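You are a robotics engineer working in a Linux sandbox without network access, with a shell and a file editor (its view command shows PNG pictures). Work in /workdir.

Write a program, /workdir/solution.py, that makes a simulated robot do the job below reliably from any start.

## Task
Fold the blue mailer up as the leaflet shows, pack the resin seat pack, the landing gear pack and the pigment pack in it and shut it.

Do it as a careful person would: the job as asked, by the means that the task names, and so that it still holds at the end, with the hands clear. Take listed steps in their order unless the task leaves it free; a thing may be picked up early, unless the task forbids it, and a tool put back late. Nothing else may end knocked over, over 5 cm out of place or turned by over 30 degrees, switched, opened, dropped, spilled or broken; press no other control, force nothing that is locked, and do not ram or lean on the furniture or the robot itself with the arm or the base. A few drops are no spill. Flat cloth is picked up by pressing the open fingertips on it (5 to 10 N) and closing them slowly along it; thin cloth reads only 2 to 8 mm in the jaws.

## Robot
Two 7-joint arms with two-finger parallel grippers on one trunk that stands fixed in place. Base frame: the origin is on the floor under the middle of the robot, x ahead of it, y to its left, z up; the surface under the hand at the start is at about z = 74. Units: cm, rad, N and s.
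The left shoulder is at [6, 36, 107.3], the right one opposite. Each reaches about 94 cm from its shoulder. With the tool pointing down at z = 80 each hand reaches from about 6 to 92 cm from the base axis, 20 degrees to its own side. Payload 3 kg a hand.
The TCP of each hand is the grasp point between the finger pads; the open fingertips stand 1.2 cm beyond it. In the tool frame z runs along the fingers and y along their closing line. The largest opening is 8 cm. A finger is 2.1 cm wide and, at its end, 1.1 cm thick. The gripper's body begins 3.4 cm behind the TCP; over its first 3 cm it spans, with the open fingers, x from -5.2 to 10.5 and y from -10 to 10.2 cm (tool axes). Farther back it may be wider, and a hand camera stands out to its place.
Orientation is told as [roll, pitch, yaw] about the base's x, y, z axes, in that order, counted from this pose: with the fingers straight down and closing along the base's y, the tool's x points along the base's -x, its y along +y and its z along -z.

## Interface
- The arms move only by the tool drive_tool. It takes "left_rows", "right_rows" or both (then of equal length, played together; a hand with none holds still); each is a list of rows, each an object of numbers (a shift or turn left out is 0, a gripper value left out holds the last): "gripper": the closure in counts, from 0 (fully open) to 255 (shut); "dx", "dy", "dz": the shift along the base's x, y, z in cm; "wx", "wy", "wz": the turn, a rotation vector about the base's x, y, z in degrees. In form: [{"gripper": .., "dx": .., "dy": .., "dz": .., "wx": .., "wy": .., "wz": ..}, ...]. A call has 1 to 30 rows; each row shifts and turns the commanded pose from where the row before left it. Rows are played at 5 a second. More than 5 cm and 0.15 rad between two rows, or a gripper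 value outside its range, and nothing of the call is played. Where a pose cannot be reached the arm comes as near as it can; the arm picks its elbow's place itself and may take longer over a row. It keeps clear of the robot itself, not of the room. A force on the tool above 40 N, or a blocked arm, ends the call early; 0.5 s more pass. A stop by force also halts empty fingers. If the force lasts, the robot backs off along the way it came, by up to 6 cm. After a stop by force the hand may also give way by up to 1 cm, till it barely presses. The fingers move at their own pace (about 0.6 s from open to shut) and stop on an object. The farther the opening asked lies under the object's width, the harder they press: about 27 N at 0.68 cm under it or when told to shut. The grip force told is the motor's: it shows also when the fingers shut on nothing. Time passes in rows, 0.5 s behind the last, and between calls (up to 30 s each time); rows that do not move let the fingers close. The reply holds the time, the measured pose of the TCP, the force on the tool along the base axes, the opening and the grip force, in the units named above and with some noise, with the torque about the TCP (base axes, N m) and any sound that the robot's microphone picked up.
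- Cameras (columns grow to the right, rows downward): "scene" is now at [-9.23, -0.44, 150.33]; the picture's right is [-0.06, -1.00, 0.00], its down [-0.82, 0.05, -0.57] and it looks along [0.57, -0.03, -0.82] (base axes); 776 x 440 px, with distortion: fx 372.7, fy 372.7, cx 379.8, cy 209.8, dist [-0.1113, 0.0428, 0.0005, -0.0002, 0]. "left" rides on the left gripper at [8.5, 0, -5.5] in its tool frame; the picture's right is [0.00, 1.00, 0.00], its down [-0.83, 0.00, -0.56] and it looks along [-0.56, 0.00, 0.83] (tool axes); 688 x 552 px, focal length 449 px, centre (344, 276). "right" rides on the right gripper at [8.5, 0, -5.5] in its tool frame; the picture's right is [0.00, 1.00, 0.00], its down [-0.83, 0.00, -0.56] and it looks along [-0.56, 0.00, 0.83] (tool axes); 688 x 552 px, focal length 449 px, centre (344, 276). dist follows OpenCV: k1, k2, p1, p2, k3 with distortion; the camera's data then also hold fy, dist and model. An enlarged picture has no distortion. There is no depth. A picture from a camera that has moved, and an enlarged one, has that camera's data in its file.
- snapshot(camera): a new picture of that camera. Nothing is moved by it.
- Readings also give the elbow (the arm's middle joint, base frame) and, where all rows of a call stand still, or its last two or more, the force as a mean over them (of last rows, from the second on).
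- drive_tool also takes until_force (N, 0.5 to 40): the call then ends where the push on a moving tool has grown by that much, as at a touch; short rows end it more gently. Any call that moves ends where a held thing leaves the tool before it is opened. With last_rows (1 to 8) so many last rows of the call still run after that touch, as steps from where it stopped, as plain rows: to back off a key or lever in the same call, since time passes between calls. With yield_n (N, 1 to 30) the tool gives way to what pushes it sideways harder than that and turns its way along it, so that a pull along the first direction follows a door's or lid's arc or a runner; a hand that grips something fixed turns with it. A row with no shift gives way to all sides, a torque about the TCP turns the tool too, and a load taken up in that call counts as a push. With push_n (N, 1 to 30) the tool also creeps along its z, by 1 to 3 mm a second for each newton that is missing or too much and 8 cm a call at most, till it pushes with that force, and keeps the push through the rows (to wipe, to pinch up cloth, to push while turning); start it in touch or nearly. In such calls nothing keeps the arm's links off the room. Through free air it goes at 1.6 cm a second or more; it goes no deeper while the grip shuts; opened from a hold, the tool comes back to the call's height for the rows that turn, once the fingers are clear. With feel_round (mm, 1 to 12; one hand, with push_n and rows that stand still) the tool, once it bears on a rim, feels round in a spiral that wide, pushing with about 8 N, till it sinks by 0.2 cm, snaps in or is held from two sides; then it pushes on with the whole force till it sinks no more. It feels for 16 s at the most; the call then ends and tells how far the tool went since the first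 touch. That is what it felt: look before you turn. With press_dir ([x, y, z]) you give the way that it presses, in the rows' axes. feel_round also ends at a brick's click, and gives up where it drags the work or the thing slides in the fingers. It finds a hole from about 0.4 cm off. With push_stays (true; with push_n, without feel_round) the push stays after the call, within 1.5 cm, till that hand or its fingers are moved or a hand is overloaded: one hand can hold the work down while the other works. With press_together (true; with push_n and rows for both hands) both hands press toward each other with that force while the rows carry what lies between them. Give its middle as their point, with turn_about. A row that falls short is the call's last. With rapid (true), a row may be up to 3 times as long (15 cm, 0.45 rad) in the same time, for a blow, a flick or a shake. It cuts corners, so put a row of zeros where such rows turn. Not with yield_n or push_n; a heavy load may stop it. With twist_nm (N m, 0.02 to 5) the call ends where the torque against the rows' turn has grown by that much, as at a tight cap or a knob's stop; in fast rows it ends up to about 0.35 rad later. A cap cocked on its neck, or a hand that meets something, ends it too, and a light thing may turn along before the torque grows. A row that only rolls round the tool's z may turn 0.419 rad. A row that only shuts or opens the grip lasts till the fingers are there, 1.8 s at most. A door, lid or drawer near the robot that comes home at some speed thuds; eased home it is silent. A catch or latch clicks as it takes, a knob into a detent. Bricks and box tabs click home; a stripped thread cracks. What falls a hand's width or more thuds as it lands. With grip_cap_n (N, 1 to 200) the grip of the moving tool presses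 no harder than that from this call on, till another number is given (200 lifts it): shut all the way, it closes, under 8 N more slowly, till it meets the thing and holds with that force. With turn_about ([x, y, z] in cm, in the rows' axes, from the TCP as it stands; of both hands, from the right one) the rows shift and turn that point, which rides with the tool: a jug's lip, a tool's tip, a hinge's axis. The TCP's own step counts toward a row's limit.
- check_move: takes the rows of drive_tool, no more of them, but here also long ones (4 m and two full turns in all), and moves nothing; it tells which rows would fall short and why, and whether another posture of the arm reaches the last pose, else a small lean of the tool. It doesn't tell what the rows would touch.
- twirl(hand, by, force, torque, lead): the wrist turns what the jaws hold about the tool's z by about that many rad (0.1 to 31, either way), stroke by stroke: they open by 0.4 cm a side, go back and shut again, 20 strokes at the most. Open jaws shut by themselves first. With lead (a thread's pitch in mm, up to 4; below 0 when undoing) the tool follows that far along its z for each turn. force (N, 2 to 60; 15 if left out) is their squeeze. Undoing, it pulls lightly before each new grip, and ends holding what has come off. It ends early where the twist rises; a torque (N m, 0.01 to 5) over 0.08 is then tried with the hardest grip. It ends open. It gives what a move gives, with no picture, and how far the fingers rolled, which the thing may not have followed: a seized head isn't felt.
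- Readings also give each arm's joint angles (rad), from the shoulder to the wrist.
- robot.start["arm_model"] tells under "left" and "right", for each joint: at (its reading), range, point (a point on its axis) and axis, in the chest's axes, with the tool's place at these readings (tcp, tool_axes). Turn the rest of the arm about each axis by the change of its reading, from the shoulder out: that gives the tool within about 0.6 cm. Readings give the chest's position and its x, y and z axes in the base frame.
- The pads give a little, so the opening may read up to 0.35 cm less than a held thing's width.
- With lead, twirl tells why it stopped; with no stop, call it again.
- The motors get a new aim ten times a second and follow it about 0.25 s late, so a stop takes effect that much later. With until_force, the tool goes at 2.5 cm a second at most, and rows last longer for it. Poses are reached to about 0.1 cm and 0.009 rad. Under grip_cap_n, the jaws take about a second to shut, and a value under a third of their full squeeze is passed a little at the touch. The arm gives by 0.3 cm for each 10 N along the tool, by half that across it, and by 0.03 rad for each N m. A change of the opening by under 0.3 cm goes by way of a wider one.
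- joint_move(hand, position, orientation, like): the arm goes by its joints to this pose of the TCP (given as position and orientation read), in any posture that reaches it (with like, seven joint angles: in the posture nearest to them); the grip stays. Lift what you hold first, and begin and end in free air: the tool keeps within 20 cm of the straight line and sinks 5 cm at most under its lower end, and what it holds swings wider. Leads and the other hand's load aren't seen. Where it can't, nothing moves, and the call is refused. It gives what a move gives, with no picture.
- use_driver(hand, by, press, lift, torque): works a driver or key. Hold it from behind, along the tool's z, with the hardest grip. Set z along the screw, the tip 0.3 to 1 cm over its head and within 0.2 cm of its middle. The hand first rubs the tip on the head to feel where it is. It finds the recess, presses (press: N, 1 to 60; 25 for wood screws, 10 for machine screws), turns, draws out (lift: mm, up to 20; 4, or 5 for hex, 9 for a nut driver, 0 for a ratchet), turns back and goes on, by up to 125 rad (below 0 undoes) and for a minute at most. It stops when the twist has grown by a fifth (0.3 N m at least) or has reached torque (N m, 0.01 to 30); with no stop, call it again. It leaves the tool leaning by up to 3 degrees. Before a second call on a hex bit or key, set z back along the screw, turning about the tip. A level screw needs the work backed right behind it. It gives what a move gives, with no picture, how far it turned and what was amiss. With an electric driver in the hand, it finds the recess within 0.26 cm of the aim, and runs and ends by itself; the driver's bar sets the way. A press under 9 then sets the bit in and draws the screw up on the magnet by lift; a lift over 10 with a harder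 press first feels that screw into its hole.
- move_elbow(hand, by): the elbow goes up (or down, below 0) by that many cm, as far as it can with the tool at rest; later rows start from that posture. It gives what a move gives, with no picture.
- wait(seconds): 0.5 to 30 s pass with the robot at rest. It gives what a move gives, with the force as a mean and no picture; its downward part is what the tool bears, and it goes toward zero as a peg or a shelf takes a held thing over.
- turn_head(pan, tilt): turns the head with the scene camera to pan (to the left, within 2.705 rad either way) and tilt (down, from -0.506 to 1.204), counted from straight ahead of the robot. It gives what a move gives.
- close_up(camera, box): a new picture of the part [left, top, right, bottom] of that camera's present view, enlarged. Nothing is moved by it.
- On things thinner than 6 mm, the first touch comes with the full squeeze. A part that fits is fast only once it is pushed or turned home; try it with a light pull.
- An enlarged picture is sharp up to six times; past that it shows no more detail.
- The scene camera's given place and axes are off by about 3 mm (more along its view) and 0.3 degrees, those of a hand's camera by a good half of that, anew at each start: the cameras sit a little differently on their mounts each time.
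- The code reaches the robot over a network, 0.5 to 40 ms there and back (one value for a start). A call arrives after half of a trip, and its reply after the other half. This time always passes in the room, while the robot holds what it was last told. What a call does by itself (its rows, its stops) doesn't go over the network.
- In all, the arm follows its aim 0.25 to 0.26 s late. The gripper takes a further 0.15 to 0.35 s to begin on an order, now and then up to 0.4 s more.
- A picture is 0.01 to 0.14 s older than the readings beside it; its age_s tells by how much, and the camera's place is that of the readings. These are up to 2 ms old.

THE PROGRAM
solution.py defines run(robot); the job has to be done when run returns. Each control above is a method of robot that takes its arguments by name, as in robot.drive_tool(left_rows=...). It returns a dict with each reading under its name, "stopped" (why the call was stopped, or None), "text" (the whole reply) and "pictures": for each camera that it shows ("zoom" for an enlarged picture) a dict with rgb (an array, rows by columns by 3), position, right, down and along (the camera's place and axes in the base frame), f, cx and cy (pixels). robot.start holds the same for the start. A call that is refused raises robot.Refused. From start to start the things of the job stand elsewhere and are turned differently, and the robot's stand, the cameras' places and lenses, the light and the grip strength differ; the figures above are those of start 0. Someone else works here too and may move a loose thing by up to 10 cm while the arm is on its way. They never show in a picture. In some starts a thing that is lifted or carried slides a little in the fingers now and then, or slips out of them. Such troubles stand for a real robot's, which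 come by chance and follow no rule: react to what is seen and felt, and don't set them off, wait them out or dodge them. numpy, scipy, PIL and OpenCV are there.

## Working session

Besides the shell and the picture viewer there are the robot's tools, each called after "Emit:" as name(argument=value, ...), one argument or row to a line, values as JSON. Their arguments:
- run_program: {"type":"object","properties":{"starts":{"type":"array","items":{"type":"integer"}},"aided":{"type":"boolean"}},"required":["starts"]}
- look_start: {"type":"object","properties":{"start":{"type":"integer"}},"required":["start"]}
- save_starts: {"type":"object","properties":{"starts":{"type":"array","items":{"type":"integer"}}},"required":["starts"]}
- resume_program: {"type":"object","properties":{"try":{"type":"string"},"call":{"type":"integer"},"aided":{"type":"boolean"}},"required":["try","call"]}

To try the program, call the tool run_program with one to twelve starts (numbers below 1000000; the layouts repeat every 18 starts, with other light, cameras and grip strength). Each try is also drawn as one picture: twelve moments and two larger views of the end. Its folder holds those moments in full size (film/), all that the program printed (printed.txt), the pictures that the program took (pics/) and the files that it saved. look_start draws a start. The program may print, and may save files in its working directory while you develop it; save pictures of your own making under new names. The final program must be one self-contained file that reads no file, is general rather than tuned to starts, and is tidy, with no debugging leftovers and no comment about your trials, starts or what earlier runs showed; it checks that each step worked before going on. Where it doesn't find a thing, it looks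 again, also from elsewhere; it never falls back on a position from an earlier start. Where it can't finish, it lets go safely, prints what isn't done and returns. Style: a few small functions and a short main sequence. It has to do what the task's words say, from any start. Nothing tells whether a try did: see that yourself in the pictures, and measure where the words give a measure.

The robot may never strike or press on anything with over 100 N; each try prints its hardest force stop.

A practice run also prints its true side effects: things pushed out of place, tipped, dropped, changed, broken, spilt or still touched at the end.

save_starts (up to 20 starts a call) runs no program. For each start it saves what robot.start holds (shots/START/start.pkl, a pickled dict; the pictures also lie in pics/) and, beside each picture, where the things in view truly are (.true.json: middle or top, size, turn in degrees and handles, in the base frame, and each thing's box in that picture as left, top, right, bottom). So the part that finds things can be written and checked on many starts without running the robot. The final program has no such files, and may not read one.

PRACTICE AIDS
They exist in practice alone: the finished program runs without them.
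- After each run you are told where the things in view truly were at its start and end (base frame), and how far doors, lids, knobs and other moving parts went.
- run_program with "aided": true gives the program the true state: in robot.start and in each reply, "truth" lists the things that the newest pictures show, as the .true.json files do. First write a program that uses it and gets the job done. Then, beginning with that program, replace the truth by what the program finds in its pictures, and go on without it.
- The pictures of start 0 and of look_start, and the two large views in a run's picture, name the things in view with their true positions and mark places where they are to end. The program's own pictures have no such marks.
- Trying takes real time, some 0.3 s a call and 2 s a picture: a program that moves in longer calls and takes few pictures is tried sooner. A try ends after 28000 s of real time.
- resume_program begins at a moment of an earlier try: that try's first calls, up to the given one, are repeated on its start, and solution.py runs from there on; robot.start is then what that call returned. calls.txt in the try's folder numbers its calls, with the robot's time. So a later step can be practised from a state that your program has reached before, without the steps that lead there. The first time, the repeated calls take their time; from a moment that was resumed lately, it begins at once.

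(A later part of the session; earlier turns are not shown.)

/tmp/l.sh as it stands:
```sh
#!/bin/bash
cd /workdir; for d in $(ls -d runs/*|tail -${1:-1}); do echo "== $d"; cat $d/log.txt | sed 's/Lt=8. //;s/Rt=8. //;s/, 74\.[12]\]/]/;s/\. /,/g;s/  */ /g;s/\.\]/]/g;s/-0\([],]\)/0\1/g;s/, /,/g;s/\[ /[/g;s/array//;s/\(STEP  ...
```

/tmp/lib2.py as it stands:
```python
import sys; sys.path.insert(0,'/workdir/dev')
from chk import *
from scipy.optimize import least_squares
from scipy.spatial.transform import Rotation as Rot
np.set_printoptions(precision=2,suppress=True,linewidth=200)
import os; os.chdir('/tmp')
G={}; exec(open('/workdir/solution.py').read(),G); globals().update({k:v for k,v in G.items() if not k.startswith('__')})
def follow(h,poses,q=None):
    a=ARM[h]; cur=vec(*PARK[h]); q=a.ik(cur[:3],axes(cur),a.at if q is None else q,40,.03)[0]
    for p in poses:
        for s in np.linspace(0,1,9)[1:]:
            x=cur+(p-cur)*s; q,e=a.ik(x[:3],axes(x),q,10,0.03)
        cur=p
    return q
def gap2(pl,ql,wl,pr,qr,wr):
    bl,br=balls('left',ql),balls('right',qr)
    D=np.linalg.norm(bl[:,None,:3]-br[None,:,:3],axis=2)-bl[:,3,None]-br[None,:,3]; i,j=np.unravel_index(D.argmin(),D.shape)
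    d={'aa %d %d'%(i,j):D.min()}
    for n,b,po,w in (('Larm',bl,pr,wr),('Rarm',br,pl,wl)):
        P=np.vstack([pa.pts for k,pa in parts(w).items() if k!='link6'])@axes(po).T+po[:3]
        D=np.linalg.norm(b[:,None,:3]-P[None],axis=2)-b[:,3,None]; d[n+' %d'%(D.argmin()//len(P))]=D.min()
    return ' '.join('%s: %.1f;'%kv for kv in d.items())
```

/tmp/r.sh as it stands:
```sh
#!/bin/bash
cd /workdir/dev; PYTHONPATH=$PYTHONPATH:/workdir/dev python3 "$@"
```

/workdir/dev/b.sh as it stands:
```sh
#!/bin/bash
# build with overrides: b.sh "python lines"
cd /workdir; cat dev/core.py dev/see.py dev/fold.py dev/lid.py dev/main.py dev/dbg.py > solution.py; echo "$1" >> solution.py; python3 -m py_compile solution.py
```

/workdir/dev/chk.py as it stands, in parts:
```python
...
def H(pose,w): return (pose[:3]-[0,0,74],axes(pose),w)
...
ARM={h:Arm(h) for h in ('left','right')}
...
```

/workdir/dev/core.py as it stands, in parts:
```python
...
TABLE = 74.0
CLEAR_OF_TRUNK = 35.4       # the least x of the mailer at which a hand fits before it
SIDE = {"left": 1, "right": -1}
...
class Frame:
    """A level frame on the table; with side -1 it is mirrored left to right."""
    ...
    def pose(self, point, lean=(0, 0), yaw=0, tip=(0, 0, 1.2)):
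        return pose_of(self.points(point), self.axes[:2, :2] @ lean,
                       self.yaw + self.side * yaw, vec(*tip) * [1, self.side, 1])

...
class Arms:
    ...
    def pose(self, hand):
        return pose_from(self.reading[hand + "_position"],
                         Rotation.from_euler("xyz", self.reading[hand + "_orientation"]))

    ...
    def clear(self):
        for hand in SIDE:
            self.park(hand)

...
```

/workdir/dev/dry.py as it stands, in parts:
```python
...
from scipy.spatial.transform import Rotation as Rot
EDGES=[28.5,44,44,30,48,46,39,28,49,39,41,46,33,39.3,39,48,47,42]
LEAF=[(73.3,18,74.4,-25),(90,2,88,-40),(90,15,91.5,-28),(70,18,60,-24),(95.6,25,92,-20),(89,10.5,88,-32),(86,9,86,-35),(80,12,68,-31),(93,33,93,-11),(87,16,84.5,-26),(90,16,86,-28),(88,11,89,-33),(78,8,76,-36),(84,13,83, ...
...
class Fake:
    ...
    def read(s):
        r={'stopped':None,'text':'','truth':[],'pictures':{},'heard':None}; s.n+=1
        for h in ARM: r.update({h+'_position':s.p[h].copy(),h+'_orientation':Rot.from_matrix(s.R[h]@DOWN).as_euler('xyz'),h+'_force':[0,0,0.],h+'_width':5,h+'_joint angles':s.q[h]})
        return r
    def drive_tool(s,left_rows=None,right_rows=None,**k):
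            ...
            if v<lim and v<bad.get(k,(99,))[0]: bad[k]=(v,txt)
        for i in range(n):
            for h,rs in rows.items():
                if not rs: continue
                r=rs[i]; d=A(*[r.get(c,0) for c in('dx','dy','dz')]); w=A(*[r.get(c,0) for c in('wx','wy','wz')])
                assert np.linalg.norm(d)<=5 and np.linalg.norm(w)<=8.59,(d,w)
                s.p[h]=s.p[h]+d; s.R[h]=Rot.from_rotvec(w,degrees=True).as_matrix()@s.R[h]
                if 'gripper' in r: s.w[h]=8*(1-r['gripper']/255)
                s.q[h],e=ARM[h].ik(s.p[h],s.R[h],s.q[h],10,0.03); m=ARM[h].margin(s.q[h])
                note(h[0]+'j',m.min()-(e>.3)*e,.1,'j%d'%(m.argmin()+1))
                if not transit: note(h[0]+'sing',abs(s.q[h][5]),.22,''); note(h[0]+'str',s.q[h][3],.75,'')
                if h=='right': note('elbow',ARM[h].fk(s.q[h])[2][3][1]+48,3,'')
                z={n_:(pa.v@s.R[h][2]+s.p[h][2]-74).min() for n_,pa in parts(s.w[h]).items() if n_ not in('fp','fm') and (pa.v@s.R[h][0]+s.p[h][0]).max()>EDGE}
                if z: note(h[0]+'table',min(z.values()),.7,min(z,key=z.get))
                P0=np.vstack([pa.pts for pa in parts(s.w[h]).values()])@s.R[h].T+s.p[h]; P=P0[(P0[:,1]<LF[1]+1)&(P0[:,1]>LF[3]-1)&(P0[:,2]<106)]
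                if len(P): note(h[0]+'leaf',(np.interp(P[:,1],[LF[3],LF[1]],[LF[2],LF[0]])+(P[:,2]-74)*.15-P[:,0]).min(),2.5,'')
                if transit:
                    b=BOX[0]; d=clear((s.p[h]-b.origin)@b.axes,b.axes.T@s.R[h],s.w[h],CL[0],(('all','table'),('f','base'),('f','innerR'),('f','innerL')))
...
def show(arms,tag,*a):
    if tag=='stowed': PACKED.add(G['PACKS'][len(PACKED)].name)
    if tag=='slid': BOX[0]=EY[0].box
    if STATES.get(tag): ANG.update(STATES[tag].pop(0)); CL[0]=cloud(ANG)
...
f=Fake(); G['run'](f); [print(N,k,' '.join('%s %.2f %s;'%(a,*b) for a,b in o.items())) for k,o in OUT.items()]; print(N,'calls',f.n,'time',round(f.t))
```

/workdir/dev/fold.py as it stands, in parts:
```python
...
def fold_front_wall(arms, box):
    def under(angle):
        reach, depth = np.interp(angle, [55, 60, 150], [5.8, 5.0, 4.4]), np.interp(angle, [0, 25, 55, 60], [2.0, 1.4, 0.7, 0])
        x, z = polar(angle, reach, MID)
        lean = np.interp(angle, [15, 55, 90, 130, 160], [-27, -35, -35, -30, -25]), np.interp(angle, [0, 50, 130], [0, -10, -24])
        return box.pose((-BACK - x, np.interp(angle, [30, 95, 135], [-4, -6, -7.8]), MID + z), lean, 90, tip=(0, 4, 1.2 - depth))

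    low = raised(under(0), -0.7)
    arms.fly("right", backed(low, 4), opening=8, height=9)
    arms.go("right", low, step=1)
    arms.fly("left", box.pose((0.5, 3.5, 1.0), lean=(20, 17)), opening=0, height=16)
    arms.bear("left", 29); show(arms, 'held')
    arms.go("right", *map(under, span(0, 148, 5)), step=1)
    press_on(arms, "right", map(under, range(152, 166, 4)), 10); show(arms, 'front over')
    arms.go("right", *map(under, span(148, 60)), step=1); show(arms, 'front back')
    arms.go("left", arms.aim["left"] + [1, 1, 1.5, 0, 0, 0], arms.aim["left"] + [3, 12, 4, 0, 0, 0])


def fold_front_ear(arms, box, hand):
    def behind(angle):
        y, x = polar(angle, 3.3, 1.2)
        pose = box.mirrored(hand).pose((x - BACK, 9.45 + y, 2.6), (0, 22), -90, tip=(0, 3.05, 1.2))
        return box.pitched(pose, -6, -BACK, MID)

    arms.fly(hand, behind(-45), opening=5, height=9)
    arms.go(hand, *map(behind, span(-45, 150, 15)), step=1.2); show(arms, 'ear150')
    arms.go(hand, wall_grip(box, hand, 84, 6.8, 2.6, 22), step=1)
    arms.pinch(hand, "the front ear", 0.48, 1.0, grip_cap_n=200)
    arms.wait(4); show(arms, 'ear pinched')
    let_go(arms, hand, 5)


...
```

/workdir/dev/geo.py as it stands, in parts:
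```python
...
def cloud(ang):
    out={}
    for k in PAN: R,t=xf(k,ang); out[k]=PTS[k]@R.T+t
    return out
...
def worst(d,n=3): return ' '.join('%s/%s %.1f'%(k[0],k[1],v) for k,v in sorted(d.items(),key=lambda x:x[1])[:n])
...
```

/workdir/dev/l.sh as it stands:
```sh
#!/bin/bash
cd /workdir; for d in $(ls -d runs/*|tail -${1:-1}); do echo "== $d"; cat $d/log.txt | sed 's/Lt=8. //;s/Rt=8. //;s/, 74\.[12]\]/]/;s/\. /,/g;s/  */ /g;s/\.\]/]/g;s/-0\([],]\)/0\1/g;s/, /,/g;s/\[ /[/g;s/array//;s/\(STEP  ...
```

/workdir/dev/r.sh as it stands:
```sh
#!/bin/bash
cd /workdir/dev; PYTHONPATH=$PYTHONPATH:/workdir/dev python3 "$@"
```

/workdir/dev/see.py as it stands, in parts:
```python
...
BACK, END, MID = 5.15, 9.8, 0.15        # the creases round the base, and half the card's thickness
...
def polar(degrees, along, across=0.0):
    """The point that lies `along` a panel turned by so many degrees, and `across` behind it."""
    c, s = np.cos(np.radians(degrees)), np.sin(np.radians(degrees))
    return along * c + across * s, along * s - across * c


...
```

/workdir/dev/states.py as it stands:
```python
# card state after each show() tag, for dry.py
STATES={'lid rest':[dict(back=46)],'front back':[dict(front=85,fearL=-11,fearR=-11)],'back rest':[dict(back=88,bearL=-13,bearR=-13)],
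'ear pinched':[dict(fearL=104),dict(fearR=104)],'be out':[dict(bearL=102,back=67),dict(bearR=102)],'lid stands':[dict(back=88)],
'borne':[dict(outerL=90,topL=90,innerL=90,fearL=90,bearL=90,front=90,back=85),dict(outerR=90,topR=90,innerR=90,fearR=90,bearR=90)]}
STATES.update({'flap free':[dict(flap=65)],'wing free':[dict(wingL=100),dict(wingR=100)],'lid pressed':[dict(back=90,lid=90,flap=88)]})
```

```bash
cd /workdir; cat > /tmp/t.sh <<'E'
#!/bin/bash
# t.sh N lines: tail of each of the last N runs
/tmp/l.sh $1 > /tmp/all.txt; for r in $(grep "^==" /tmp/all.txt | cut -c4-); do echo "== $r"; awk -v s="== $r" '/^==/{p=($0==s);next} p' /tmp/all.txt | tail -$2; done
E
chmod +x /tmp/t.sh; cp /tmp/t.sh dev/; /tmp/t.sh 6 4; grep -A12 "over corner" /tmp/all.txt; grep -B12 -A22 TROUBLE runs/088_start3/log.txt | grep -v "|" | cut -c1-600 | head -30
```

```text
== runs/088_start0
80 held | B=46 | [35.7,20.5] -91.0 0 FL [4,4,31] FR [-7,-2,-11] w 0.01 8.03 e52
81 stopped in row 4 (left hand): the force on the tool passed its limit at 40 N (the readings [-1,1.2 1.5] [-0.3 -0.7 0.7]
81 TROUBLE a move was stopped: stopped in row 4 (left hand): the force on the tool passed its limit at 40 N (the readings are from after the stop) (hand on the other arm)
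82 trouble | B=44 | [35.8,20.5] -91.0 0 FL [-1,1,2] w 0.33 8.03 e52
== runs/088_start1
19 tips down | | [59.6,5.2] -106.0 0 FL [-1,1,3] FR [-1,-1,3] w 0.00 0.03 e43
20 stopped in row 10 (right hand): the force on the tool passed its limit at 40 N (the readin [1.7 4.3 1.8] [-2.7 -4.6 -0.4]
20 TROUBLE a move was stopped: stopped in row 10 (right hand): the force on the tool passed its limit at 40 N (the readings are from after the stop); the commanded pose i
23 trouble | | [58.3,9.8] -102.0 0 FL [2,4,2] FR [-3,-5,0] w 0.00 1.31 e47
== runs/088_start14
19 tips down | | [55.0,15.7] -54.0 0 w 0.00 0.00 e48
20 stopped in row 7 (left hand): the force on the tool passed its limit at 40 N (the readings [-0.8 1.3 0.2] [-1,-0.4 0.7]
20 TROUBLE a move was stopped: stopped in row 7 (left hand): the force on the tool passed its limit at 40 N (the readings are from after the stop); the commanded pose is 
23 trouble | | [53.9,16.9] -60.0 0 w 0.00 0.00 e48
== runs/088_start3
chest axes: [[1.0,0.0,0.0002],[0.0,1.0,0.0002],[-0.0002,-0.0002,1.0]]
head pan,tilt: [0.08,0.869]
156 TROUBLE the left hand fell short of its pose
157 trouble | B=70 F=86 Rbe=-14 | [51.5,30.2] -76.0 0 FL [0,0,-2] FR [-1,-1,15] w 5.01 0.29 L j4 0.02 Lsing e51
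== runs/088_start7
19 tips down | | [54.1,9.5] -32.0 0 FL [-1,0,3] FR [0,0,3] w 0.03 0.00 e18
20 stopped in row 10 (left hand): the force on the tool passed its limit at 40 N (the reading [0.5 0.2 0.6] [-1.5 0.2 1.3]
20 TROUBLE a move was stopped: stopped in row 10 (left hand): the force on the tool passed its limit at 40 N (the readings are from after the stop); the commanded pose is
23 trouble | | [51.8,11.5] -40.0 0 FR [-2,0,1] w 0.04 0.00 e18
== runs/088_start8
462 lid 87 | B=91 F=90 Li=98 Lw=95 Rw=94 flap=96 lid=83 | [57.4,30.1] -97.0 0 FL [-1,0,3] w 4.33 4.99 e59
468 lid pressed | B=91 F=89 Li=98 Lw=95 Rw=94 flap=88 lid=91 | [57.5,30.1] -97.0 0 FL [-3,1,8] w 4.32 4.99 e59
471 lifted | B=91 F=89 Li=98 Lw=95 Rw=94 flap=88 lid=91 | [57.5,30.1] -97.0 0 w 4.37 4.99 e59
473 shut? [1.37 0.41 -2.8 ]
451 over corner | B=83 F=90 Li=98 Lw=95 Rw=94 flap=65 | [57.9,30.0] -96.0 0 w 4.38 4.99 e48
454 lid 66 | B=91 F=90 Li=98 Lw=95 Rw=94 flap=118 lid=60 | [57.9,30.0] -96.0 0 FL [-1,-1,6] w 4.47 4.99 e60
456 lid 72 | B=91 F=90 Li=98 Lw=95 Rw=94 flap=113 lid=65 | [57.7,30.1] -96.0 0 FL [-1,1,6] w 4.48 4.99 e60
458 lid 78 | B=91 F=90 Li=98 Lw=95 Rw=94 flap=104 lid=72 | [57.7,30.1] -97.0 0 FL [0,-1,6] w 4.52 4.99 e59
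459 stopped in row 5 (left hand): the held thing left the tool; the commanded pose is now the [0,-0.6 0.4] [0.2 0.9 -0.2]
462 lid 87 | B=91 F=90 Li=98 Lw=95 Rw=94 flap=96 lid=83 | [57.4,30.1] -97.0 0 FL [-1,0,3] w 4.33 4.99 e59
468 lid pressed | B=91 F=89 Li=98 Lw=95 Rw=94 flap=88 lid=91 | [57.5,30.1] -97.0 0 FL [-3,1,8] w 4.32 4.99 e59
471 lifted | B=91 F=89 Li=98 Lw=95 Rw=94 flap=88 lid=91 | [57.5,30.1] -97.0 0 w 4.37 4.99 e59
473 shut? [1.37 0.41 -2.8 ]
right_position: [47.63, 22.79, 78.8]
right_orientation: [-0.093, -0.609, 1.862]
right_force: [-1.4, -0.6, 14.8]
right_ft_torque: [-0.27, -0.06, -0.12]
right_width: 0.29
right_gripper_force: 28.6
right_joint angles: [0.614, 0.871, 0.382, 1.71, 0.75, 0.262, -1.723]
right_elbow: [27.94, -17.02, 121.64]
left joints allow a turn about the tool's z of: [0.0, -4.538]
chest position: [-0.02, -0.01, 107.29]
chest axes: [[1.0, 0.0, 0.0002], [0.0, 1.0, 0.0002], [-0.0002, -0.0002, 1.0]]
head pan, tilt: [0.08, 0.869]
156 TROUBLE the left hand fell short of its pose
```

```bash
cd /workdir; grep -E " e[0-9]+( |$)" runs/088_start8/log.txt | sed -E 's/^[0-9]+ ([a-z0-9 ]+) \|.* w [0-9.]+ [0-9.]+ (.*)$/\1:\2/' | tr '\n' ';'; echo; echo; grep -E "(sing|j[0-9] )" runs/087_start8/log.txt runs/087_start3/log.txt | sed -E 's/^.*start([0-9]+).log.txt:[0-9]+ ([a-z0-9 ]+) \|.* w [0-9.]+ [0-9.]+ (.*)$/\1 \2:\3/' | tr '\n' ';' ; grep -A14 "^156 \[" runs/088_start3/log.txt | cut -c1-500
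```

```text
tips down:e51;slid:e54;tips down:e53;slid:e54;held:e48;rocked:e48;under:e47;down:e47;lid up:e56;lid rest:e52;held:e53;front over:Rsing e52;front back:e52;carried:e56;behind:e46;back132:e54;slid:e53;pressed:e53;back rest:e51;be start:e68;be170:Lsing e44;be out:e67;ear150:e66;ear pinched:e66;lid pushed:e60;lid stands:e62;lifted:e66;down:e65;side87:e62;turned:e60;rolled:e54;pinch:e54;borne:e54;shut:e50;carried:e68;be start:e68;be170:e68;be out:e68;ear150:e68;ear pinched:e68;lifted:L j2 0.24 e68;down:e68;side87:e68;turned:e68;rolled:e67;pinch:e68;borne:e68;shut:e67;formed:e68;carried:e67;picked:e56;over box:e56;in box:e56;stowed:e56;picked:e56;over box:e56;in box:e56;stowed:e56;picked:e56;over box:e56;in box:e56;stowed:e56;over flap:e52;flap bent:e50;opened:e50;palm leant:e50;flap free:e51;carried:e67;behind wing:e59;wing 90:e62;wing 135:Rsing e61;wing free:e62;behind wing:e57;wing 90:e57;wing 135:e57;wing free:e57;over corner:e48;lid 66:e60;lid 72:e60;lid 78:e59;lid 87:e59;lid pressed:e59;lifted:e59;

156 [ 0.46  0.58  6.69  0.15 -0.68  2.44] time: 304.0
left_position: [37.7, 39.01, 83.73]
left_orientation: [0.096, -0.374, -1.323]
left_force: [-0.4, 0.2, -1.5]
left_ft_torque: [-0.02, 0.05, 0.01]
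left_width: 5.01
left_gripper_force: 0.1
left_joint angles: [-2.032, 0.422, 1.52, 3.023, -0.347, 0.106, -1.477]
left_elbow: [7.37, 51.56, 135.95]
left hand out of reach, approached as far as the arm can: row 13 (row 13: the arm would meet the robot's body; short by 1.1 cm and 0.052 rad)
right_position: [47.63, 22.79, 78.8]
right_orientation: [-0.093, -0.609, 1.862]
right_force: [-1.4, -0.6, 14.8]
right_ft_torque: [-0.27, -0.06, -0.12]
right_width: 0.29
```

```bash
cd /workdir; grep -h -A3 "STEP fold the front" runs/08[3478]_start*/log.txt | grep -A0 -E "held" | cut -c1-200; grep -h -E "front over|front back" runs/08[78]_start[38]/log.txt | cut -c1-200; cat dev/geo.py | sed -n 1,107p
```

```text
81 held | B=45 | [45.6, 21.4, 74.1] -91.0 0 FL [-3.  5. 26.] FR [-3. -1. -4.] w 0.00 7.96
--
82 held | B=46 | [55.6, 20.3, 74.1] -91.0 0 FL [-6.  2. 26.] FR [-2. -0. -2.] w 0.00 7.95
--
81 held | B=45 | [35.7, 20.5, 74.1] -91.0 0 FL [-0.  2. 30.] FR [ -7.  -2. -10.] w 0.00 7.98
--
80 held | B=45 | [35.6, 21.3, 74.1] -91.0 0 FL [ 2.  2. 30.] FR [ -8.  -2. -11.] w 0.00 8.00
--
82 held | B=46 | [55.8, 20.4, 74.1] -91.0 0 FL [-2.  1. 26.] FR [-5. -2. -8.] w 0.00 7.95
--
80 held | B=46 | [35.7, 20.5, 74.1] -91.0 0 FL [ 4.  4. 31.] FR [ -7.  -2. -11.] w 0.01 8.03 e52
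--
81 held | B=46 | [35.7, 21.4, 74.1] -91.0 0 FL [ 4.  4. 28.] FR [ -7.  -3. -11.] w 0.00 7.99 e53
--
82 held | B=46 | [55.7, 20.3, 74.1] -91.0 0 FL [ 2.  3. 27.] FR [-5. -2. -9.] w 0.00 7.94 e53
85 front over | B=44 F=146 Lfe=-28 Rfe=-28 | [35.9, 21.3, 74.1] -90.0 0 FL [ 5.  0. 28.] FR [-4.  2. 10.] w 0.00 8.00
87 front back | B=44 F=87 | [35.9, 21.3, 74.1] -90.0 0 FL [ 5. -0. 26.] FR [-0.  0.  0.] w 0.00 8.01
87 front over | B=45 F=144 Lfe=-21 Rfe=-21 | [56.2, 20.4, 74.1] -90.0 0 FL [ 5.  0. 23.] FR [-4.  2. 10.] w 0.00 7.94
89 front back | B=45 F=85 Lfe=-8 Rfe=-8 | [56.2, 20.4, 74.1] -90.0 0 FL [ 5. -0. 23.] FR [ 0.  1. -0.] w 0.00 7.95
86 front over | B=45 F=146 Lfe=-27 Rfe=-27 | [35.9, 21.4, 74.1] -90.0 0 FL [ 5. -1. 28.] FR [-3.  2. 12.] w 0.00 7.94 e52
88 front back | B=45 F=87 | [35.9, 21.4, 74.1] -90.0 0 FL [ 5. -1. 28.] FR [-0.  1.  0.] w 0.00 7.99 e52
87 front over | B=45 F=146 Lfe=-26 Rfe=-26 | [56.0, 20.2, 74.1] -90.0 0 FL [ 5.  2. 25.] FR [-3. -0. 10.] w 0.00 7.94 Rsing e52
89 front back | B=45 F=87 | [56.0, 20.2, 74.1] -90.0 0 FL [ 4.  2. 26.] FR [-0.  0. -0.] w 0.00 7.95 e52
import numpy as np, cv2
from scipy.spatial import ConvexHull
from lib import A,RX,RY,RZ,rot,unit,DOWN,frame
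def mir(p): return [(x,-y) for x,y in p]
def sym(p): return p+mir(p)[::-1]
EAR=[(5.4,9.45),(5.4,13.7),(5.8,14.1),(9.1,14.1),(10.6,11.6),(10.72,9.45)]
WING=[(11.2,8.7),(11.25,9.2),(11.65,10.2),(12.2,11.0),(13.1,11.9),(14.2,12.8),(15.3,13.55),(18.4,13.55),(20.1,8.7)]
PAN={'base':(None,None,None,sym([(-5.15,9.8),(5.15,9.8)])),
 'front':('base',A(-5.15,0,.15),A(0,1,0),sym([(-10.95,9.5),(-5.15,9.5)])),
 'back':('base',A(5.15,0,.15),A(0,-1,0),sym([(5.15,9.5),(10.95,9.5)])),
 'lid':('back',A(10.95,0,.15),A(0,-1,0),sym([(10.95,8.75),(20.85,8.75)])),
 'flap':('lid',A(20.85,0,.15),A(0,-1,0),sym([(20.85,8.3),(24,8.3),(25.3,7.7),(26,6.2)]))}
for s,n in ((1,'L'),(-1,'R')):
    m=lambda p:[(x,s*y) for x,y in p]; ax=A(s,0,0)
    PAN['fear'+n]=('front',A(0,s*9.45,.15),ax,m([(-x,y) for x,y in EAR]))
    PAN['bear'+n]=('back',A(0,s*9.45,.15),ax,m(EAR))
    PAN['wing'+n]=('lid',A(0,s*8.7,.15),ax,m(WING))
    PAN['outer'+n]=('base',A(0,s*9.8,.15),ax,m([(-5.3,9.8),(5.3,9.8),(5.3,15.65),(-5.3,15.65)]))
    PAN['top'+n]=('outer'+n,A(0,s*15.65,.15),ax,m([(-4.85,15.65),(4.85,15.65),(4.85,16.35),(-4.85,16.35)]))
    PAN['inner'+n]=('top'+n,A(0,s*16.35,.15),ax,m([(-4.85,16.35),(4.85,16.35),(4.55,21.8),(.9,21.8),(.8,22.1),(-.8,22.1),(-.9,21.8),(-4.55,21.8)]))
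def sample(poly,h=.45):
    p=np.array(poly,np.float32); out=[]
    for a,b in zip(p,np.roll(p,-1,0)):
        n=int(np.linalg.norm(b-a)/.3)+1; out+=[a+(b-a)*k/n for k in range(n)]
    for x in np.arange(p[:,0].min(),p[:,0].max(),h*1.5):
        for y in np.arange(p[:,1].min(),p[:,1].max(),h*1.5):
            if cv2.pointPolygonTest(p,(float(x),float(y)),False)>0: out.append((x,y))
    o=np.array(out,float); return np.c_[o,np.full(len(o),.15)]
PTS={k:sample(v[3]) for k,v in PAN.items()}
def xf(name,ang):
    par,piv,ax,_=PAN[name]
    if par is None: return np.eye(3),np.zeros(3)
    R,t=xf(par,ang); r=rot(ax,ang.get(name,0)); return R@r,R@(piv-r@piv)+t
def on(name,ang,x,y,z=0.0):
    R,t=xf(name,ang); return R@A(x,y,z)+t
def cloud(ang):
    out={}
    for k in PAN: R,t=xf(k,ang); out[k]=PTS[k]@R.T+t
    return out
def box(x,y,z): return np.array([(a,b,c) for a in x for b in y for c in z],float)
def ring(r,z,c=(0,0)): return np.array([(c[0]+r*np.cos(a),c[1]+r*np.sin(a),z) for a in np.arange(12)*np.pi/6])
_cam=box((-1.4,1.4),(-1.4,1.4),(-1.4,1.4))@RY(-34).T+A(9.0,0,-6.4)
FIX={'body':np.vstack([box((-2,2),(-9.6,9.7),(-3.4,)),box((-3.3,3.3),(-10.1,10.2),(-4.0,-10)),box((-5.2,5.2),(-6.5,6.5),(-5.0,-10))]),
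 'cam':_cam,
 'stalk':np.vstack([box((2.8,),(-.5,.5),(-9.8,-8.8)),box((8.3,),(-.5,.5),(-7.9,-6.9))]),
 'link7':np.vstack([ring(4.5,-10.6),ring(4.5,-17),ring(2.3,-10.6,(4.6,4.6)),ring(2.3,-13.5,(4.6,4.6))]),
 'link6':np.vstack([ring(4.8,-16),ring(4.8,-29)])}
class Part:
    def __init__(s,v):
        h=ConvexHull(v); s.v=v[h.vertices]; s.eq=np.unique(h.equations.round(5),axis=0); s.tri=v[h.simplices]
        e={tuple(sorted((a,b))) for t in h.simplices for a,b in zip(t,np.roll(t,1))}
        s.pts=np.vstack([np.linspace(v[a],v[b],int(np.linalg.norm(v[a]-v[b])/1.0)+2) for a,b in e])
        s.pts=np.unique((s.pts/.25).round()*.25,axis=0) if len(s.pts)>200 else s.pts
    def d(s,P): return (P@s.eq[:,:3].T+s.eq[:,3]).max(1)
FIXP={k:Part(v) for k,v in FIX.items()}
_F={}
def parts(w):
    w=round(w,1)
    if w not in _F:
        f=np.vstack([box((-.87,.87),(0,1.1),(1.2,)),box((-1.05,1.05),(0,2.55),(-3.4,-2.2))])+A(0,w/2,0)
        _F[w]=dict(FIXP,fp=Part(f),fm=Part(f*A(1,-1,1)))
    return _F[w]
def clear(p,R,w,cl,skip=()):
    """{(part,panel):distance}"""
    out={}
    for k,P in cl.items():
        Q=(P-p)@R
        for n,part in parts(w).items():
            if (n,k) in skip or (n in('fp','fm') and ('f',k) in skip): continue
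            out[n,k]=part.d(Q).min()-.15
    for n,part in parts(w).items():
        if n in('fp','fm') and ('f','table') in skip or ('all','table') in skip: continue
        out[n,'table']=(part.v@R[2]+p[2]).min()
    return out
def hh(h1,h2):
    out={}
    for a,b in ((h1,h2),(h2,h1)):
        for n,pa in parts(a[2]).items():
            Q=(pa.pts@a[1].T+a[0]-b[0])@b[1]
            for m,pb in parts(b[2]).items():
                k=(n,m) if a is h1 else (m,n); out[k]=min(out.get(k,99),pb.d(Q).min())
    return out
def worst(d,n=3): return ' '.join('%s/%s %.1f'%(k[0],k[1],v) for k,v in sorted(d.items(),key=lambda x:x[1])[:n])
def draw(ang,hands,az=200,el=30,size=420,scale=9,c=A(0,0,6)):
    f=-A(np.cos(np.radians(az))*np.cos(np.radians(el)),np.sin(np.radians(az))*np.cos(np.radians(el)),np.sin(np.radians(el)))
    r=unit(np.cross(f,[0,0,1])); d=np.cross(f,r); V=np.array([r,d,f])
    im=np.full((size,size,3),225,np.uint8); zb=np.full((size,size),1e9); yy,xx=np.mgrid[:size,:size]
    def face(P,col,edge=False):
        Q=(P-c)@V.T; uv=Q[:,:2]*scale+size/2
        n=np.cross(Q[1]-Q[0],Q[-1]-Q[0]); 
        if np.linalg.norm(n)<1e-9: return
        n=unit(n)
        if abs(n[2])<.01: return
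        m=np.zeros((size,size),np.uint8); cv2.fillPoly(m,[uv.round().astype(np.int32)],1)
        if edge: cv2.polylines(m,[uv.round().astype(np.int32)],True,2)
        ii=np.nonzero(m); z=Q[0,2]-(n[0]*((ii[1]-size/2)/scale-Q[0,0])+n[1]*((ii[0]-size/2)/scale-Q[0,1]))/n[2]
        z=np.clip(z,Q[:,2].min(),Q[:,2].max()); k=z<zb[ii]; jj=(ii[0][k],ii[1][k]); zb[jj]=z[k]
        im[jj]=np.where((m[jj]==2)[:,None],0,np.array(col)*(.55+.45*abs(n@unit([.3,.5,.8]))))
    for k in PAN:
        R,t=xf(k,ang); face(np.c_[PAN[k][3],np.full(len(PAN[k][3]),.15)]@R.T+t,(80,140,240),True)
    for i,(p,R,w) in enumerate(hands):
        for n,pa in parts(w).items():
            for t in pa.tri: face(t@R.T+p,(90,90,90) if n in('cam','block','stalk','fp','fm') else [(255,220,200),(200,255,210)][i])
    return im
def hand(az,tilt,spin):
    """tool axes: body leans by tilt toward azimuth az; spin: where the camera lies, about the vertical before leaning"""
    return rot([-np.sin(np.radians(az)),np.cos(np.radians(az)),0],tilt)@RZ(spin+180)@DOWN
```

```bash
cd /workdir; cat > /tmp/a.py <<'E'
exec(open('/tmp/lib2.py').read())
box=Frame(0,0,0)
def under(angle,y0=-4,ly0=0):
    reach, depth = np.interp(angle, [55, 60, 150], [5.8, 5.0, 4.4]), np.interp(angle, [0, 25, 55, 60], [2.0, 1.4, 0.7, 0])
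    x, z = polar(angle, reach, MID)
    lean = np.interp(angle, [15, 55, 90, 130, 160], [-27, -35, -35, -30, -25]), np.interp(angle, [0, 50, 130], [ly0, min(ly0,-10), -24])
    return box.pose((-BACK - x, np.interp(angle, [30, 95, 135], [y0, -6, -7.8]), MID + z), lean, 90, tip=(0, 4, 1.2 - depth))
CL={a:cloud({'back':46,'front':a,'fearL':-25*(a>100),'fearR':-25*(a>100)}) for a in (90,120,148)}
def ev(X,Y,lx,ly,yaw,y0=-4,ly0=0):
    L=H(box.pose((X,Y,.3),(lx,ly),yaw),0)
    h=[min(hh(L,H(under(a,y0,ly0),8)).values()) for a in (0,25,50,75,100,125,150,160)]
    d={}
    for a,cl in CL.items():
        for k,v in clear(*L,cl,(('f','base'),('f','table'))).items(): d[k]=min(v,d.get(k,99))
    print((X,Y,lx,ly,yaw,y0,ly0),np.array(h).round(1),worst(d,4))
ev(.5,3.5,20,17,0)
ev(.5,3.5,20,17,0,-5,-6)
ev(.5,5,20,17,0)
ev(.5,5,20,17,0,-5,-6)
for yaw in (-40,-20,20): ev(.5,3.5,20,17,yaw); ev(.5,5,20,22,yaw)
ev(.5,3.5,20,25,0); ev(.5,3.5,20,30,0); ev(.5,3.5,25,25,0)
E
/tmp/r.sh /tmp/a.py
```

```text
(0.5, 3.5, 20, 17, 0, -4, 0) [-1.3  0.2  0.4  0.6  1.4  2.2  2.1  1.7] body/bearL -0.0 body/fearL -0.0 body/back 0.2 body/front 0.4
(0.5, 3.5, 20, 17, 0, -5, -6) [-0.9  0.8  0.7  0.9  1.4  2.2  2.1  1.7] body/bearL -0.0 body/fearL -0.0 body/back 0.2 body/front 0.4
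(0.5, 5, 20, 17, 0, -4, 0) [-1.   0.8  1.1  1.9  2.6  3.5  3.2  2.8] body/bearL -0.1 body/fearL 0.4 body/back 0.4 fm/front 0.5
(0.5, 5, 20, 17, 0, -5, -6) [-0.3  1.3  1.7  2.2  2.6  3.5  3.2  2.8] body/bearL -0.1 body/fearL 0.4 body/back 0.4 fm/front 0.5
(0.5, 3.5, 20, 17, -40, -4, 0) [-2.5 -0.9 -0.   1.   2.3  2.6  2.1  1.7] body/back -2.7 body/bearL -2.7 body/wingL -2.2 body/lid -2.1
(0.5, 5, 20, 22, -40, -4, 0) [-1.1  0.7  1.9  3.1  4.3  4.3  3.6  3.2] body/bearL -2.9 body/back -2.1 body/wingL -1.7 body/lid -1.2
(0.5, 3.5, 20, 17, -20, -4, 0) [-2.5 -1.1  0.4  1.   1.2  2.3  2.6  2.2] body/bearL -1.6 body/back -1.3 body/wingL -0.5 body/lid -0.4
(0.5, 5, 20, 22, -20, -4, 0) [-1.1  0.4  2.   2.4  3.   4.2  4.3  3.9] body/bearL -1.9 body/back -0.8 body/table -0.5 body/outerL -0.5
(0.5, 3.5, 20, 17, 20, -4, 0) [0.  0.8 1.8 2.1 1.4 2.1 2.7 2.3] body/fearL -0.5 body/front -0.4 fp/front -0.1 body/lid -0.0
(0.5, 5, 20, 22, 20, -4, 0) [0.9 2.4 2.8 2.8 2.8 4.3 4.4 4. ] body/fearL -0.6 fp/front -0.1 body/lid -0.0 body/front 0.1
(0.5, 3.5, 20, 25, 0, -4, 0) [-0.8  0.7  1.1  1.6  2.3  3.2  2.7  2.5] body/fearL -0.7 body/outerL -0.6 body/table -0.6 body/bearL -0.6
(0.5, 3.5, 20, 30, 0, -4, 0) [-0.2  0.9  1.9  2.4  2.9  3.8  3.3  3.1] body/table -1.6 body/outerL -1.4 body/fearL -1.1 body/bearL -0.9
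(0.5, 3.5, 25, 25, 0, -4, 0) [-0.2  1.4  1.6  1.8  2.4  3.1  2.8  2.5] body/bearL -1.0 body/table -1.0 body/outerL -0.9 body/back -0.7
```

```bash
cd /workdir; cat > /tmp/a.py <<'E'
exec(open('/tmp/lib2.py').read())
from scipy.optimize import minimize
box=Frame(0,0,0)
def under(angle,y0=-4,ly0=0):
    reach, depth = np.interp(angle, [55, 60, 150], [5.8, 5.0, 4.4]), np.interp(angle, [0, 25, 55, 60], [2.0, 1.4, 0.7, 0])
    x, z = polar(angle, reach, MID)
    lean = np.interp(angle, [15, 55, 90, 130, 160], [-27, -35, -35, -30, -25]), np.interp(angle, [0, 50, 130], [ly0, min(ly0,-10), -24])
    return box.pose((-BACK - x, np.interp(angle, [30, 95, 135], [y0, -6, -7.8]), MID + z), lean, 90, tip=(0, 4, 1.2 - depth))
CL=[{k:v for k,v in cloud({'back':46,'front':146,'fearL':-25,'fearR':-25}).items() if k in('front','fearL','back','bearL','lid','wingL','outerL')}]
def ev(p,y0,ly0,show=False):
    Y,lx,ly,yaw=p; L=H(box.pose((.5,Y,.3),(lx,ly),yaw),0)
    h=[min(hh(L,H(under(a,y0,ly0),8)).values()) for a in (0,30)]
    d=clear(*L,CL[0],(('f','base'),('f','table'),('f','front')))
    if show: print(np.round(p,1),y0,ly0,np.round(h,1),worst(d,4))
    return -min(min(h)-.6,min(d.values()))
for y0,ly0 in ((-4,0),(-5,-8),(-6,-8)):
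    r=minimize(ev,[5,20,18,10],(y0,ly0),'Nelder-Mead',options=dict(maxfev=90,initial_simplex=np.array([5,20,18,10])+np.eye(5,4)*[1,4,-4,8])); ev(r.x,y0,ly0,True)
E
time /tmp/r.sh /tmp/a.py
```

```text
[ 7.1 20.6 19.4 12.3] -4 0 [1.2 3.5] fp/outerL 0.5 body/fearL 0.5 body/lid 0.5 body/back 0.5
[ 7.1 19.4 12.5  5.1] -5 -8 [1.3 2.8] body/bearL 0.7 fp/fearL 0.7 fp/outerL 0.7 body/fearL 0.9
[ 6.9 16.5 12.1  0.6] -6 -8 [1.5 2.8] body/bearL 0.7 fp/fearL 0.7 body/fearL 0.8 fp/outerL 1.0
real	0m3.953s
user	0m4.065s
sys	0m0.099s
```

```bash
cd /workdir; sed -i 's/\[-27, -35, -35, -30, -25\]/[-30, -35, -35, -30, -25]/; s/^    Y,lx,ly,yaw=p; /    Y=YY; lx,ly,yaw=p; /; s/^for y0,ly0 in.*/for YY,y0,ly0 in ((4.5,-4,-10),(5,-4,-10),(5,-5,-10),(5.5,-4,-10),(5,-4,-16)):/; s/\[5,20,18,10\]/[20,18,10]/g; s/np.eye(5,4)\*\[1,4,-4,8\]/np.eye(4,3)*[4,-4,8]/; s/print(np.round(p,1)/print(YY,np.round(p,1)/' /tmp/a.py; /tmp/r.sh /tmp/a.py
```

```text
4.5 [23.5 14.   7.8] -4 -10 [1.  2.1] body/bearL 0.4 body/fearL 0.4 body/back 0.4 body/lid 0.4
5 [22.4 13.1  7.3] -4 -10 [1.1 2. ] body/bearL 0.5 body/fearL 0.5 body/back 0.5 body/lid 0.6
5 [21.4 10.5  6.1] -5 -10 [1.3 2.2] body/fearL 0.7 body/back 0.7 body/bearL 0.7 body/lid 0.8
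5.5 [21.5 12.2  7.2] -4 -10 [1.2 2. ] body/fearL 0.6 body/back 0.6 body/bearL 0.7 body/lid 0.7
5 [21.6 10.8  6.4] -4 -16 [1.3 1.7] body/fearL 0.7 body/back 0.7 body/bearL 0.7 body/lid 0.7
```

```bash
cd /workdir; python3 - <<'E'
p='dev/dry.py'; s=open(p).read()
s=s.replace("    if tag=='stowed':","    if os.environ.get('ELB'): print('%s:e%d;'%(tag,ARM['left'].fk(f.q['left'])[2][3][1]),end='')\n    if tag=='stowed':")
s=s.replace("EDGES=[28.5,44,44,30,48,46,39,28,","EDGES=[29.6,44,44,29.6,48,46,39,29.6,")
s=s.replace("s.q[h],10,0.03)","s.q[h],10,float(os.environ.get('C',.03)))")
open(p,'w').write(s)
E
(ELB=1 python3 dev/dry.py 8 | head -1 > /tmp/d1 & ELB=1 python3 dev/dry.py 7 | head -1 | cut -c1-500 > /tmp/d2; wait); cat /tmp/d1 /tmp/d2
```

```text
tips down:e51;slid:e53;tips down:e53;slid:e54;held:e49;rocked:e49;under:e47;down:e47;lid up:e53;lid rest:e51;held:e53;front over:e53;front back:e53;carried:e57;behind:e47;back132:e53;slid:e52;pressed:e52;back rest:e49;be start:e67;be170:e44;be out:e66;ear150:e66;ear pinched:e66;lid pushed:e57;lid stands:e58;lifted:e63;down:e63;side87:e58;turned:e54;rolled:e47;pinch:e47;borne:e47;shut:e42;carried:e67;be start:e68;be170:e68;be out:e68;ear150:e68;ear pinched:e68;lifted:e68;down:e67;side87:e67;turned:e67;rolled:e67;pinch:e67;borne:e67;shut:e67;formed:e67;carried:e66;picked:e57;over box:e57;in box:e57;stowed:e57;picked:e57;over box:e57;in box:e57;stowed:e57;picked:e57;over box:e57;in box:e57;stowed:e57;over flap:e52;flap bent:e50;opened:e50;palm leant:e49;flap free:e51;carried:e67;behind wing:e59;wing 90:e61;wing 135:e59;wing free:e60;behind wing:e58;wing 90:e58;wing 135:e58;wing free:e58;over corner:e48;lid 66:e58;lid 72:e58;lid 78:e57;lid 87:e57;lid pressed:e57;lifted:e57;8 stand_front/fold_front_wall rsing 0.00 @511;
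tips down:e16;slid:e13;tips down:e54;slid:e53;held:e58;rocked:e58;under:e57;down:e57;lid up:e56;lid rest:e57;held:e53;front over:e53;front back:e53;carried:e57;behind:e51;back132:e53;slid:e54;pressed:e53;back rest:e50;be start:e68;be170:e45;be out:e66;ear150:e67;ear pinched:e67;lid pushed:e57;lid stands:e58;lifted:e63;down:e63;side87:e58;turned:e54;rolled:e45;pinch:e46;borne:e46;shut:e34;carried:e65;be start:e68;be170:e68;be out:e68;ear150:e68;ear pinched:e68;lifted:e68;down:e68;side87:e68;turne
```

```bash
cd /workdir; python3 - <<'E'
p='dev/fold.py'; s=open(p).read()
s=s.replace("[-27, -35, -35, -30, -25]), np.interp(angle, [0, 50, 130], [0, -10, -24])","[-30, -35, -35, -30, -25]), np.interp(angle, [50, 130], [-11, -24])")
s=s.replace("[30, 95, 135], [-4, -6, -7.8]","[30, 95, 135], [-4.5, -6, -7.8]")
s=s.replace("box.pose((0.5, 3.5, 1.0), lean=(20, 17))","box.pose((0.5, 5, 1.0), (22, 11), 6)")
open(p,'w').write(s)
p='dev/core.py'; s=open(p).read()
s=s.replace("CLEAR_OF_TRUNK = 35.4","CLEAR_OF_TRUNK = 36.3")
open(p,'w').write(s)
p='dev/dry.py'; s=open(p).read()
s=s.replace("m.min()-(e>.3)*e,.1,","m.min()-(e>.3)*e,.22,")
open(p,'w').write(s)
E
dev/b.sh ""; (C=0 ALL=1 python3 dev/dry.py 3  > /tmp/d1 & C=0 python3 dev/dry.py 3 "(51, 30, 14)=>(54, 30, 12)" > /tmp/d2; wait); cat /tmp/d1; grep -E "stand_back|form_left|ear|roll|side" /tmp/d2
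```

```text
3 stand_front/fold_front_wall rtable -1.69 body@508; hh 0.41 body/body@509;
3 carry/take_front rsing 0.21 @486; lj 0.18 j4@485;
3 stand_back/carry rsing 0.21 @747;
3 stand_back/hold_side rleaf 2.15 @561;
3 stand_back/fold_back_ear lj 0.16 j2@596; lsing 0.02 @597;
3 form_left/fold_front_ear lj 0.13 j4@523;
3 form_right/fold_back_ear rsing 0.00 @599;
3 form_right/fold_front_ear rsing 0.05 @524;
3 form_right/raise_side lj 0.21 j2@625;
3 put_in/carry lj 0.21 j2@747;
3 carry/let_go lj 0.20 j4@496;
3 carry/park lj 0.18 j4@204;
3 put_in/pick rsing 0.12 @763;
3 turn_flap/fold_flap lcard -0.18 body/flap row 16/17@666;
3 hold_front/take_front rsing 0.08 @486;
3 turn_left_wing/hold_front rsing 0.08 @491;
3 turn_left_wing/let_go rsing 0.08 @495;
3 calls 278 time 685
3 stand_back/carry rsing 0.21 @747;
3 stand_back/hold_side rleaf -0.22 @561;
3 stand_back/fold_back_ear lj 0.15 j2@596; lsing 0.00 @597;
3 stand_back rleaf 0.35 @810;
3 form_left/park rleaf 1.36 @204;
3 form_right/fold_back_ear rsing 0.00 @599;
3 form_right/fold_front_ear rsing 0.05 @524;
3 form_right/raise_side lj 0.21 j2@625;
```

```bash
cd /workdir; (C=0 python3 dev/dry.py 3 "(51, 30, 14)=>(52, 34, 12)" > /tmp/d1 & C=0 python3 dev/dry.py 8 "(51, 30, 14)=>(52, 34, 12)" > /tmp/d2; wait); cat /tmp/d1 /tmp/d2 | grep -vE "put_in|turn_|form_right"
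```

```text
3 carry/take_front rsing 0.21 @486; lj 0.18 j4@485;
3 stand_back/carry rsing 0.20 @747;
3 stand_back/fold_back_ear lj 0.16 j2@596; lsing 0.01 @599;
3 form_left/fold_front_ear lj 0.20 j4@523;
3 form_left/raise_side rsing 0.22 @625;
3 carry/let_go lj 0.20 j4@496;
3 carry/park lj 0.18 j4@204;
3 hold_front/take_front rsing 0.08 @486;
3 calls 278 time 685
8 stand_front/fold_front_wall rsing 0.01 @511;
8 fold_front_wall/press_on rsing 0.07 @553;
8 carry/take_front rsing 0.13 @486;
8 stand_back/carry rsing 0.14 @747;
8 stand_back/fold_back_ear lj 0.13 j2@596; lsing 0.10 @599;
8 hold_front/take_front rsing 0.13 @486;
8 calls 278 time 686
```

```bash
cd /workdir; sed -i 's/(51, 30, 14)/(52, 34, 12)/' dev/main.py; sed -i 's/behind(-45), opening=5, height=9)/behind(-45), opening=5, height=8)/' dev/fold.py; dev/b.sh "
def slide(arms, box, goal, right):
    def tips(frame, gap, height):
        return {hand: frame.mirrored(hand).pose((sign * (6.35 + gap), 15.6, height)) for hand, sign in (('left', 1), ('right', right))}
    def play(*places, **options):
        arms.move({hand: [tips(*place)[hand] for place in places] for hand in SIDE}, **options)
    play((box, 0.3, 16), (box, 0.3, 0.7), opening=0)
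    play((box, 0.3, -0.05), step=0.09, still=3); show(arms, 'tips down')
    for share in np.linspace(0, 1, 13)[1:]:
        f = Frame(*box.place + share * (goal.place - box.place))
        play((f, 0.3, -0.05), step=0.7, touch=True)
        arms.call('snapshot', camera='scene'); m = TRUTH['blue mailer']
        log('rel', f.local(vec(*m['centre'])), m['yaw'] + 90 - f.yaw, *[(arms.force(h) @ f.axes).round() for h in SIDE], *[((arms.pose(h) - tips(f, .3, -.05)[h])[:3] @ f.axes) for h in SIDE])
    raise Halt()
"
```

```text
(no output)
```

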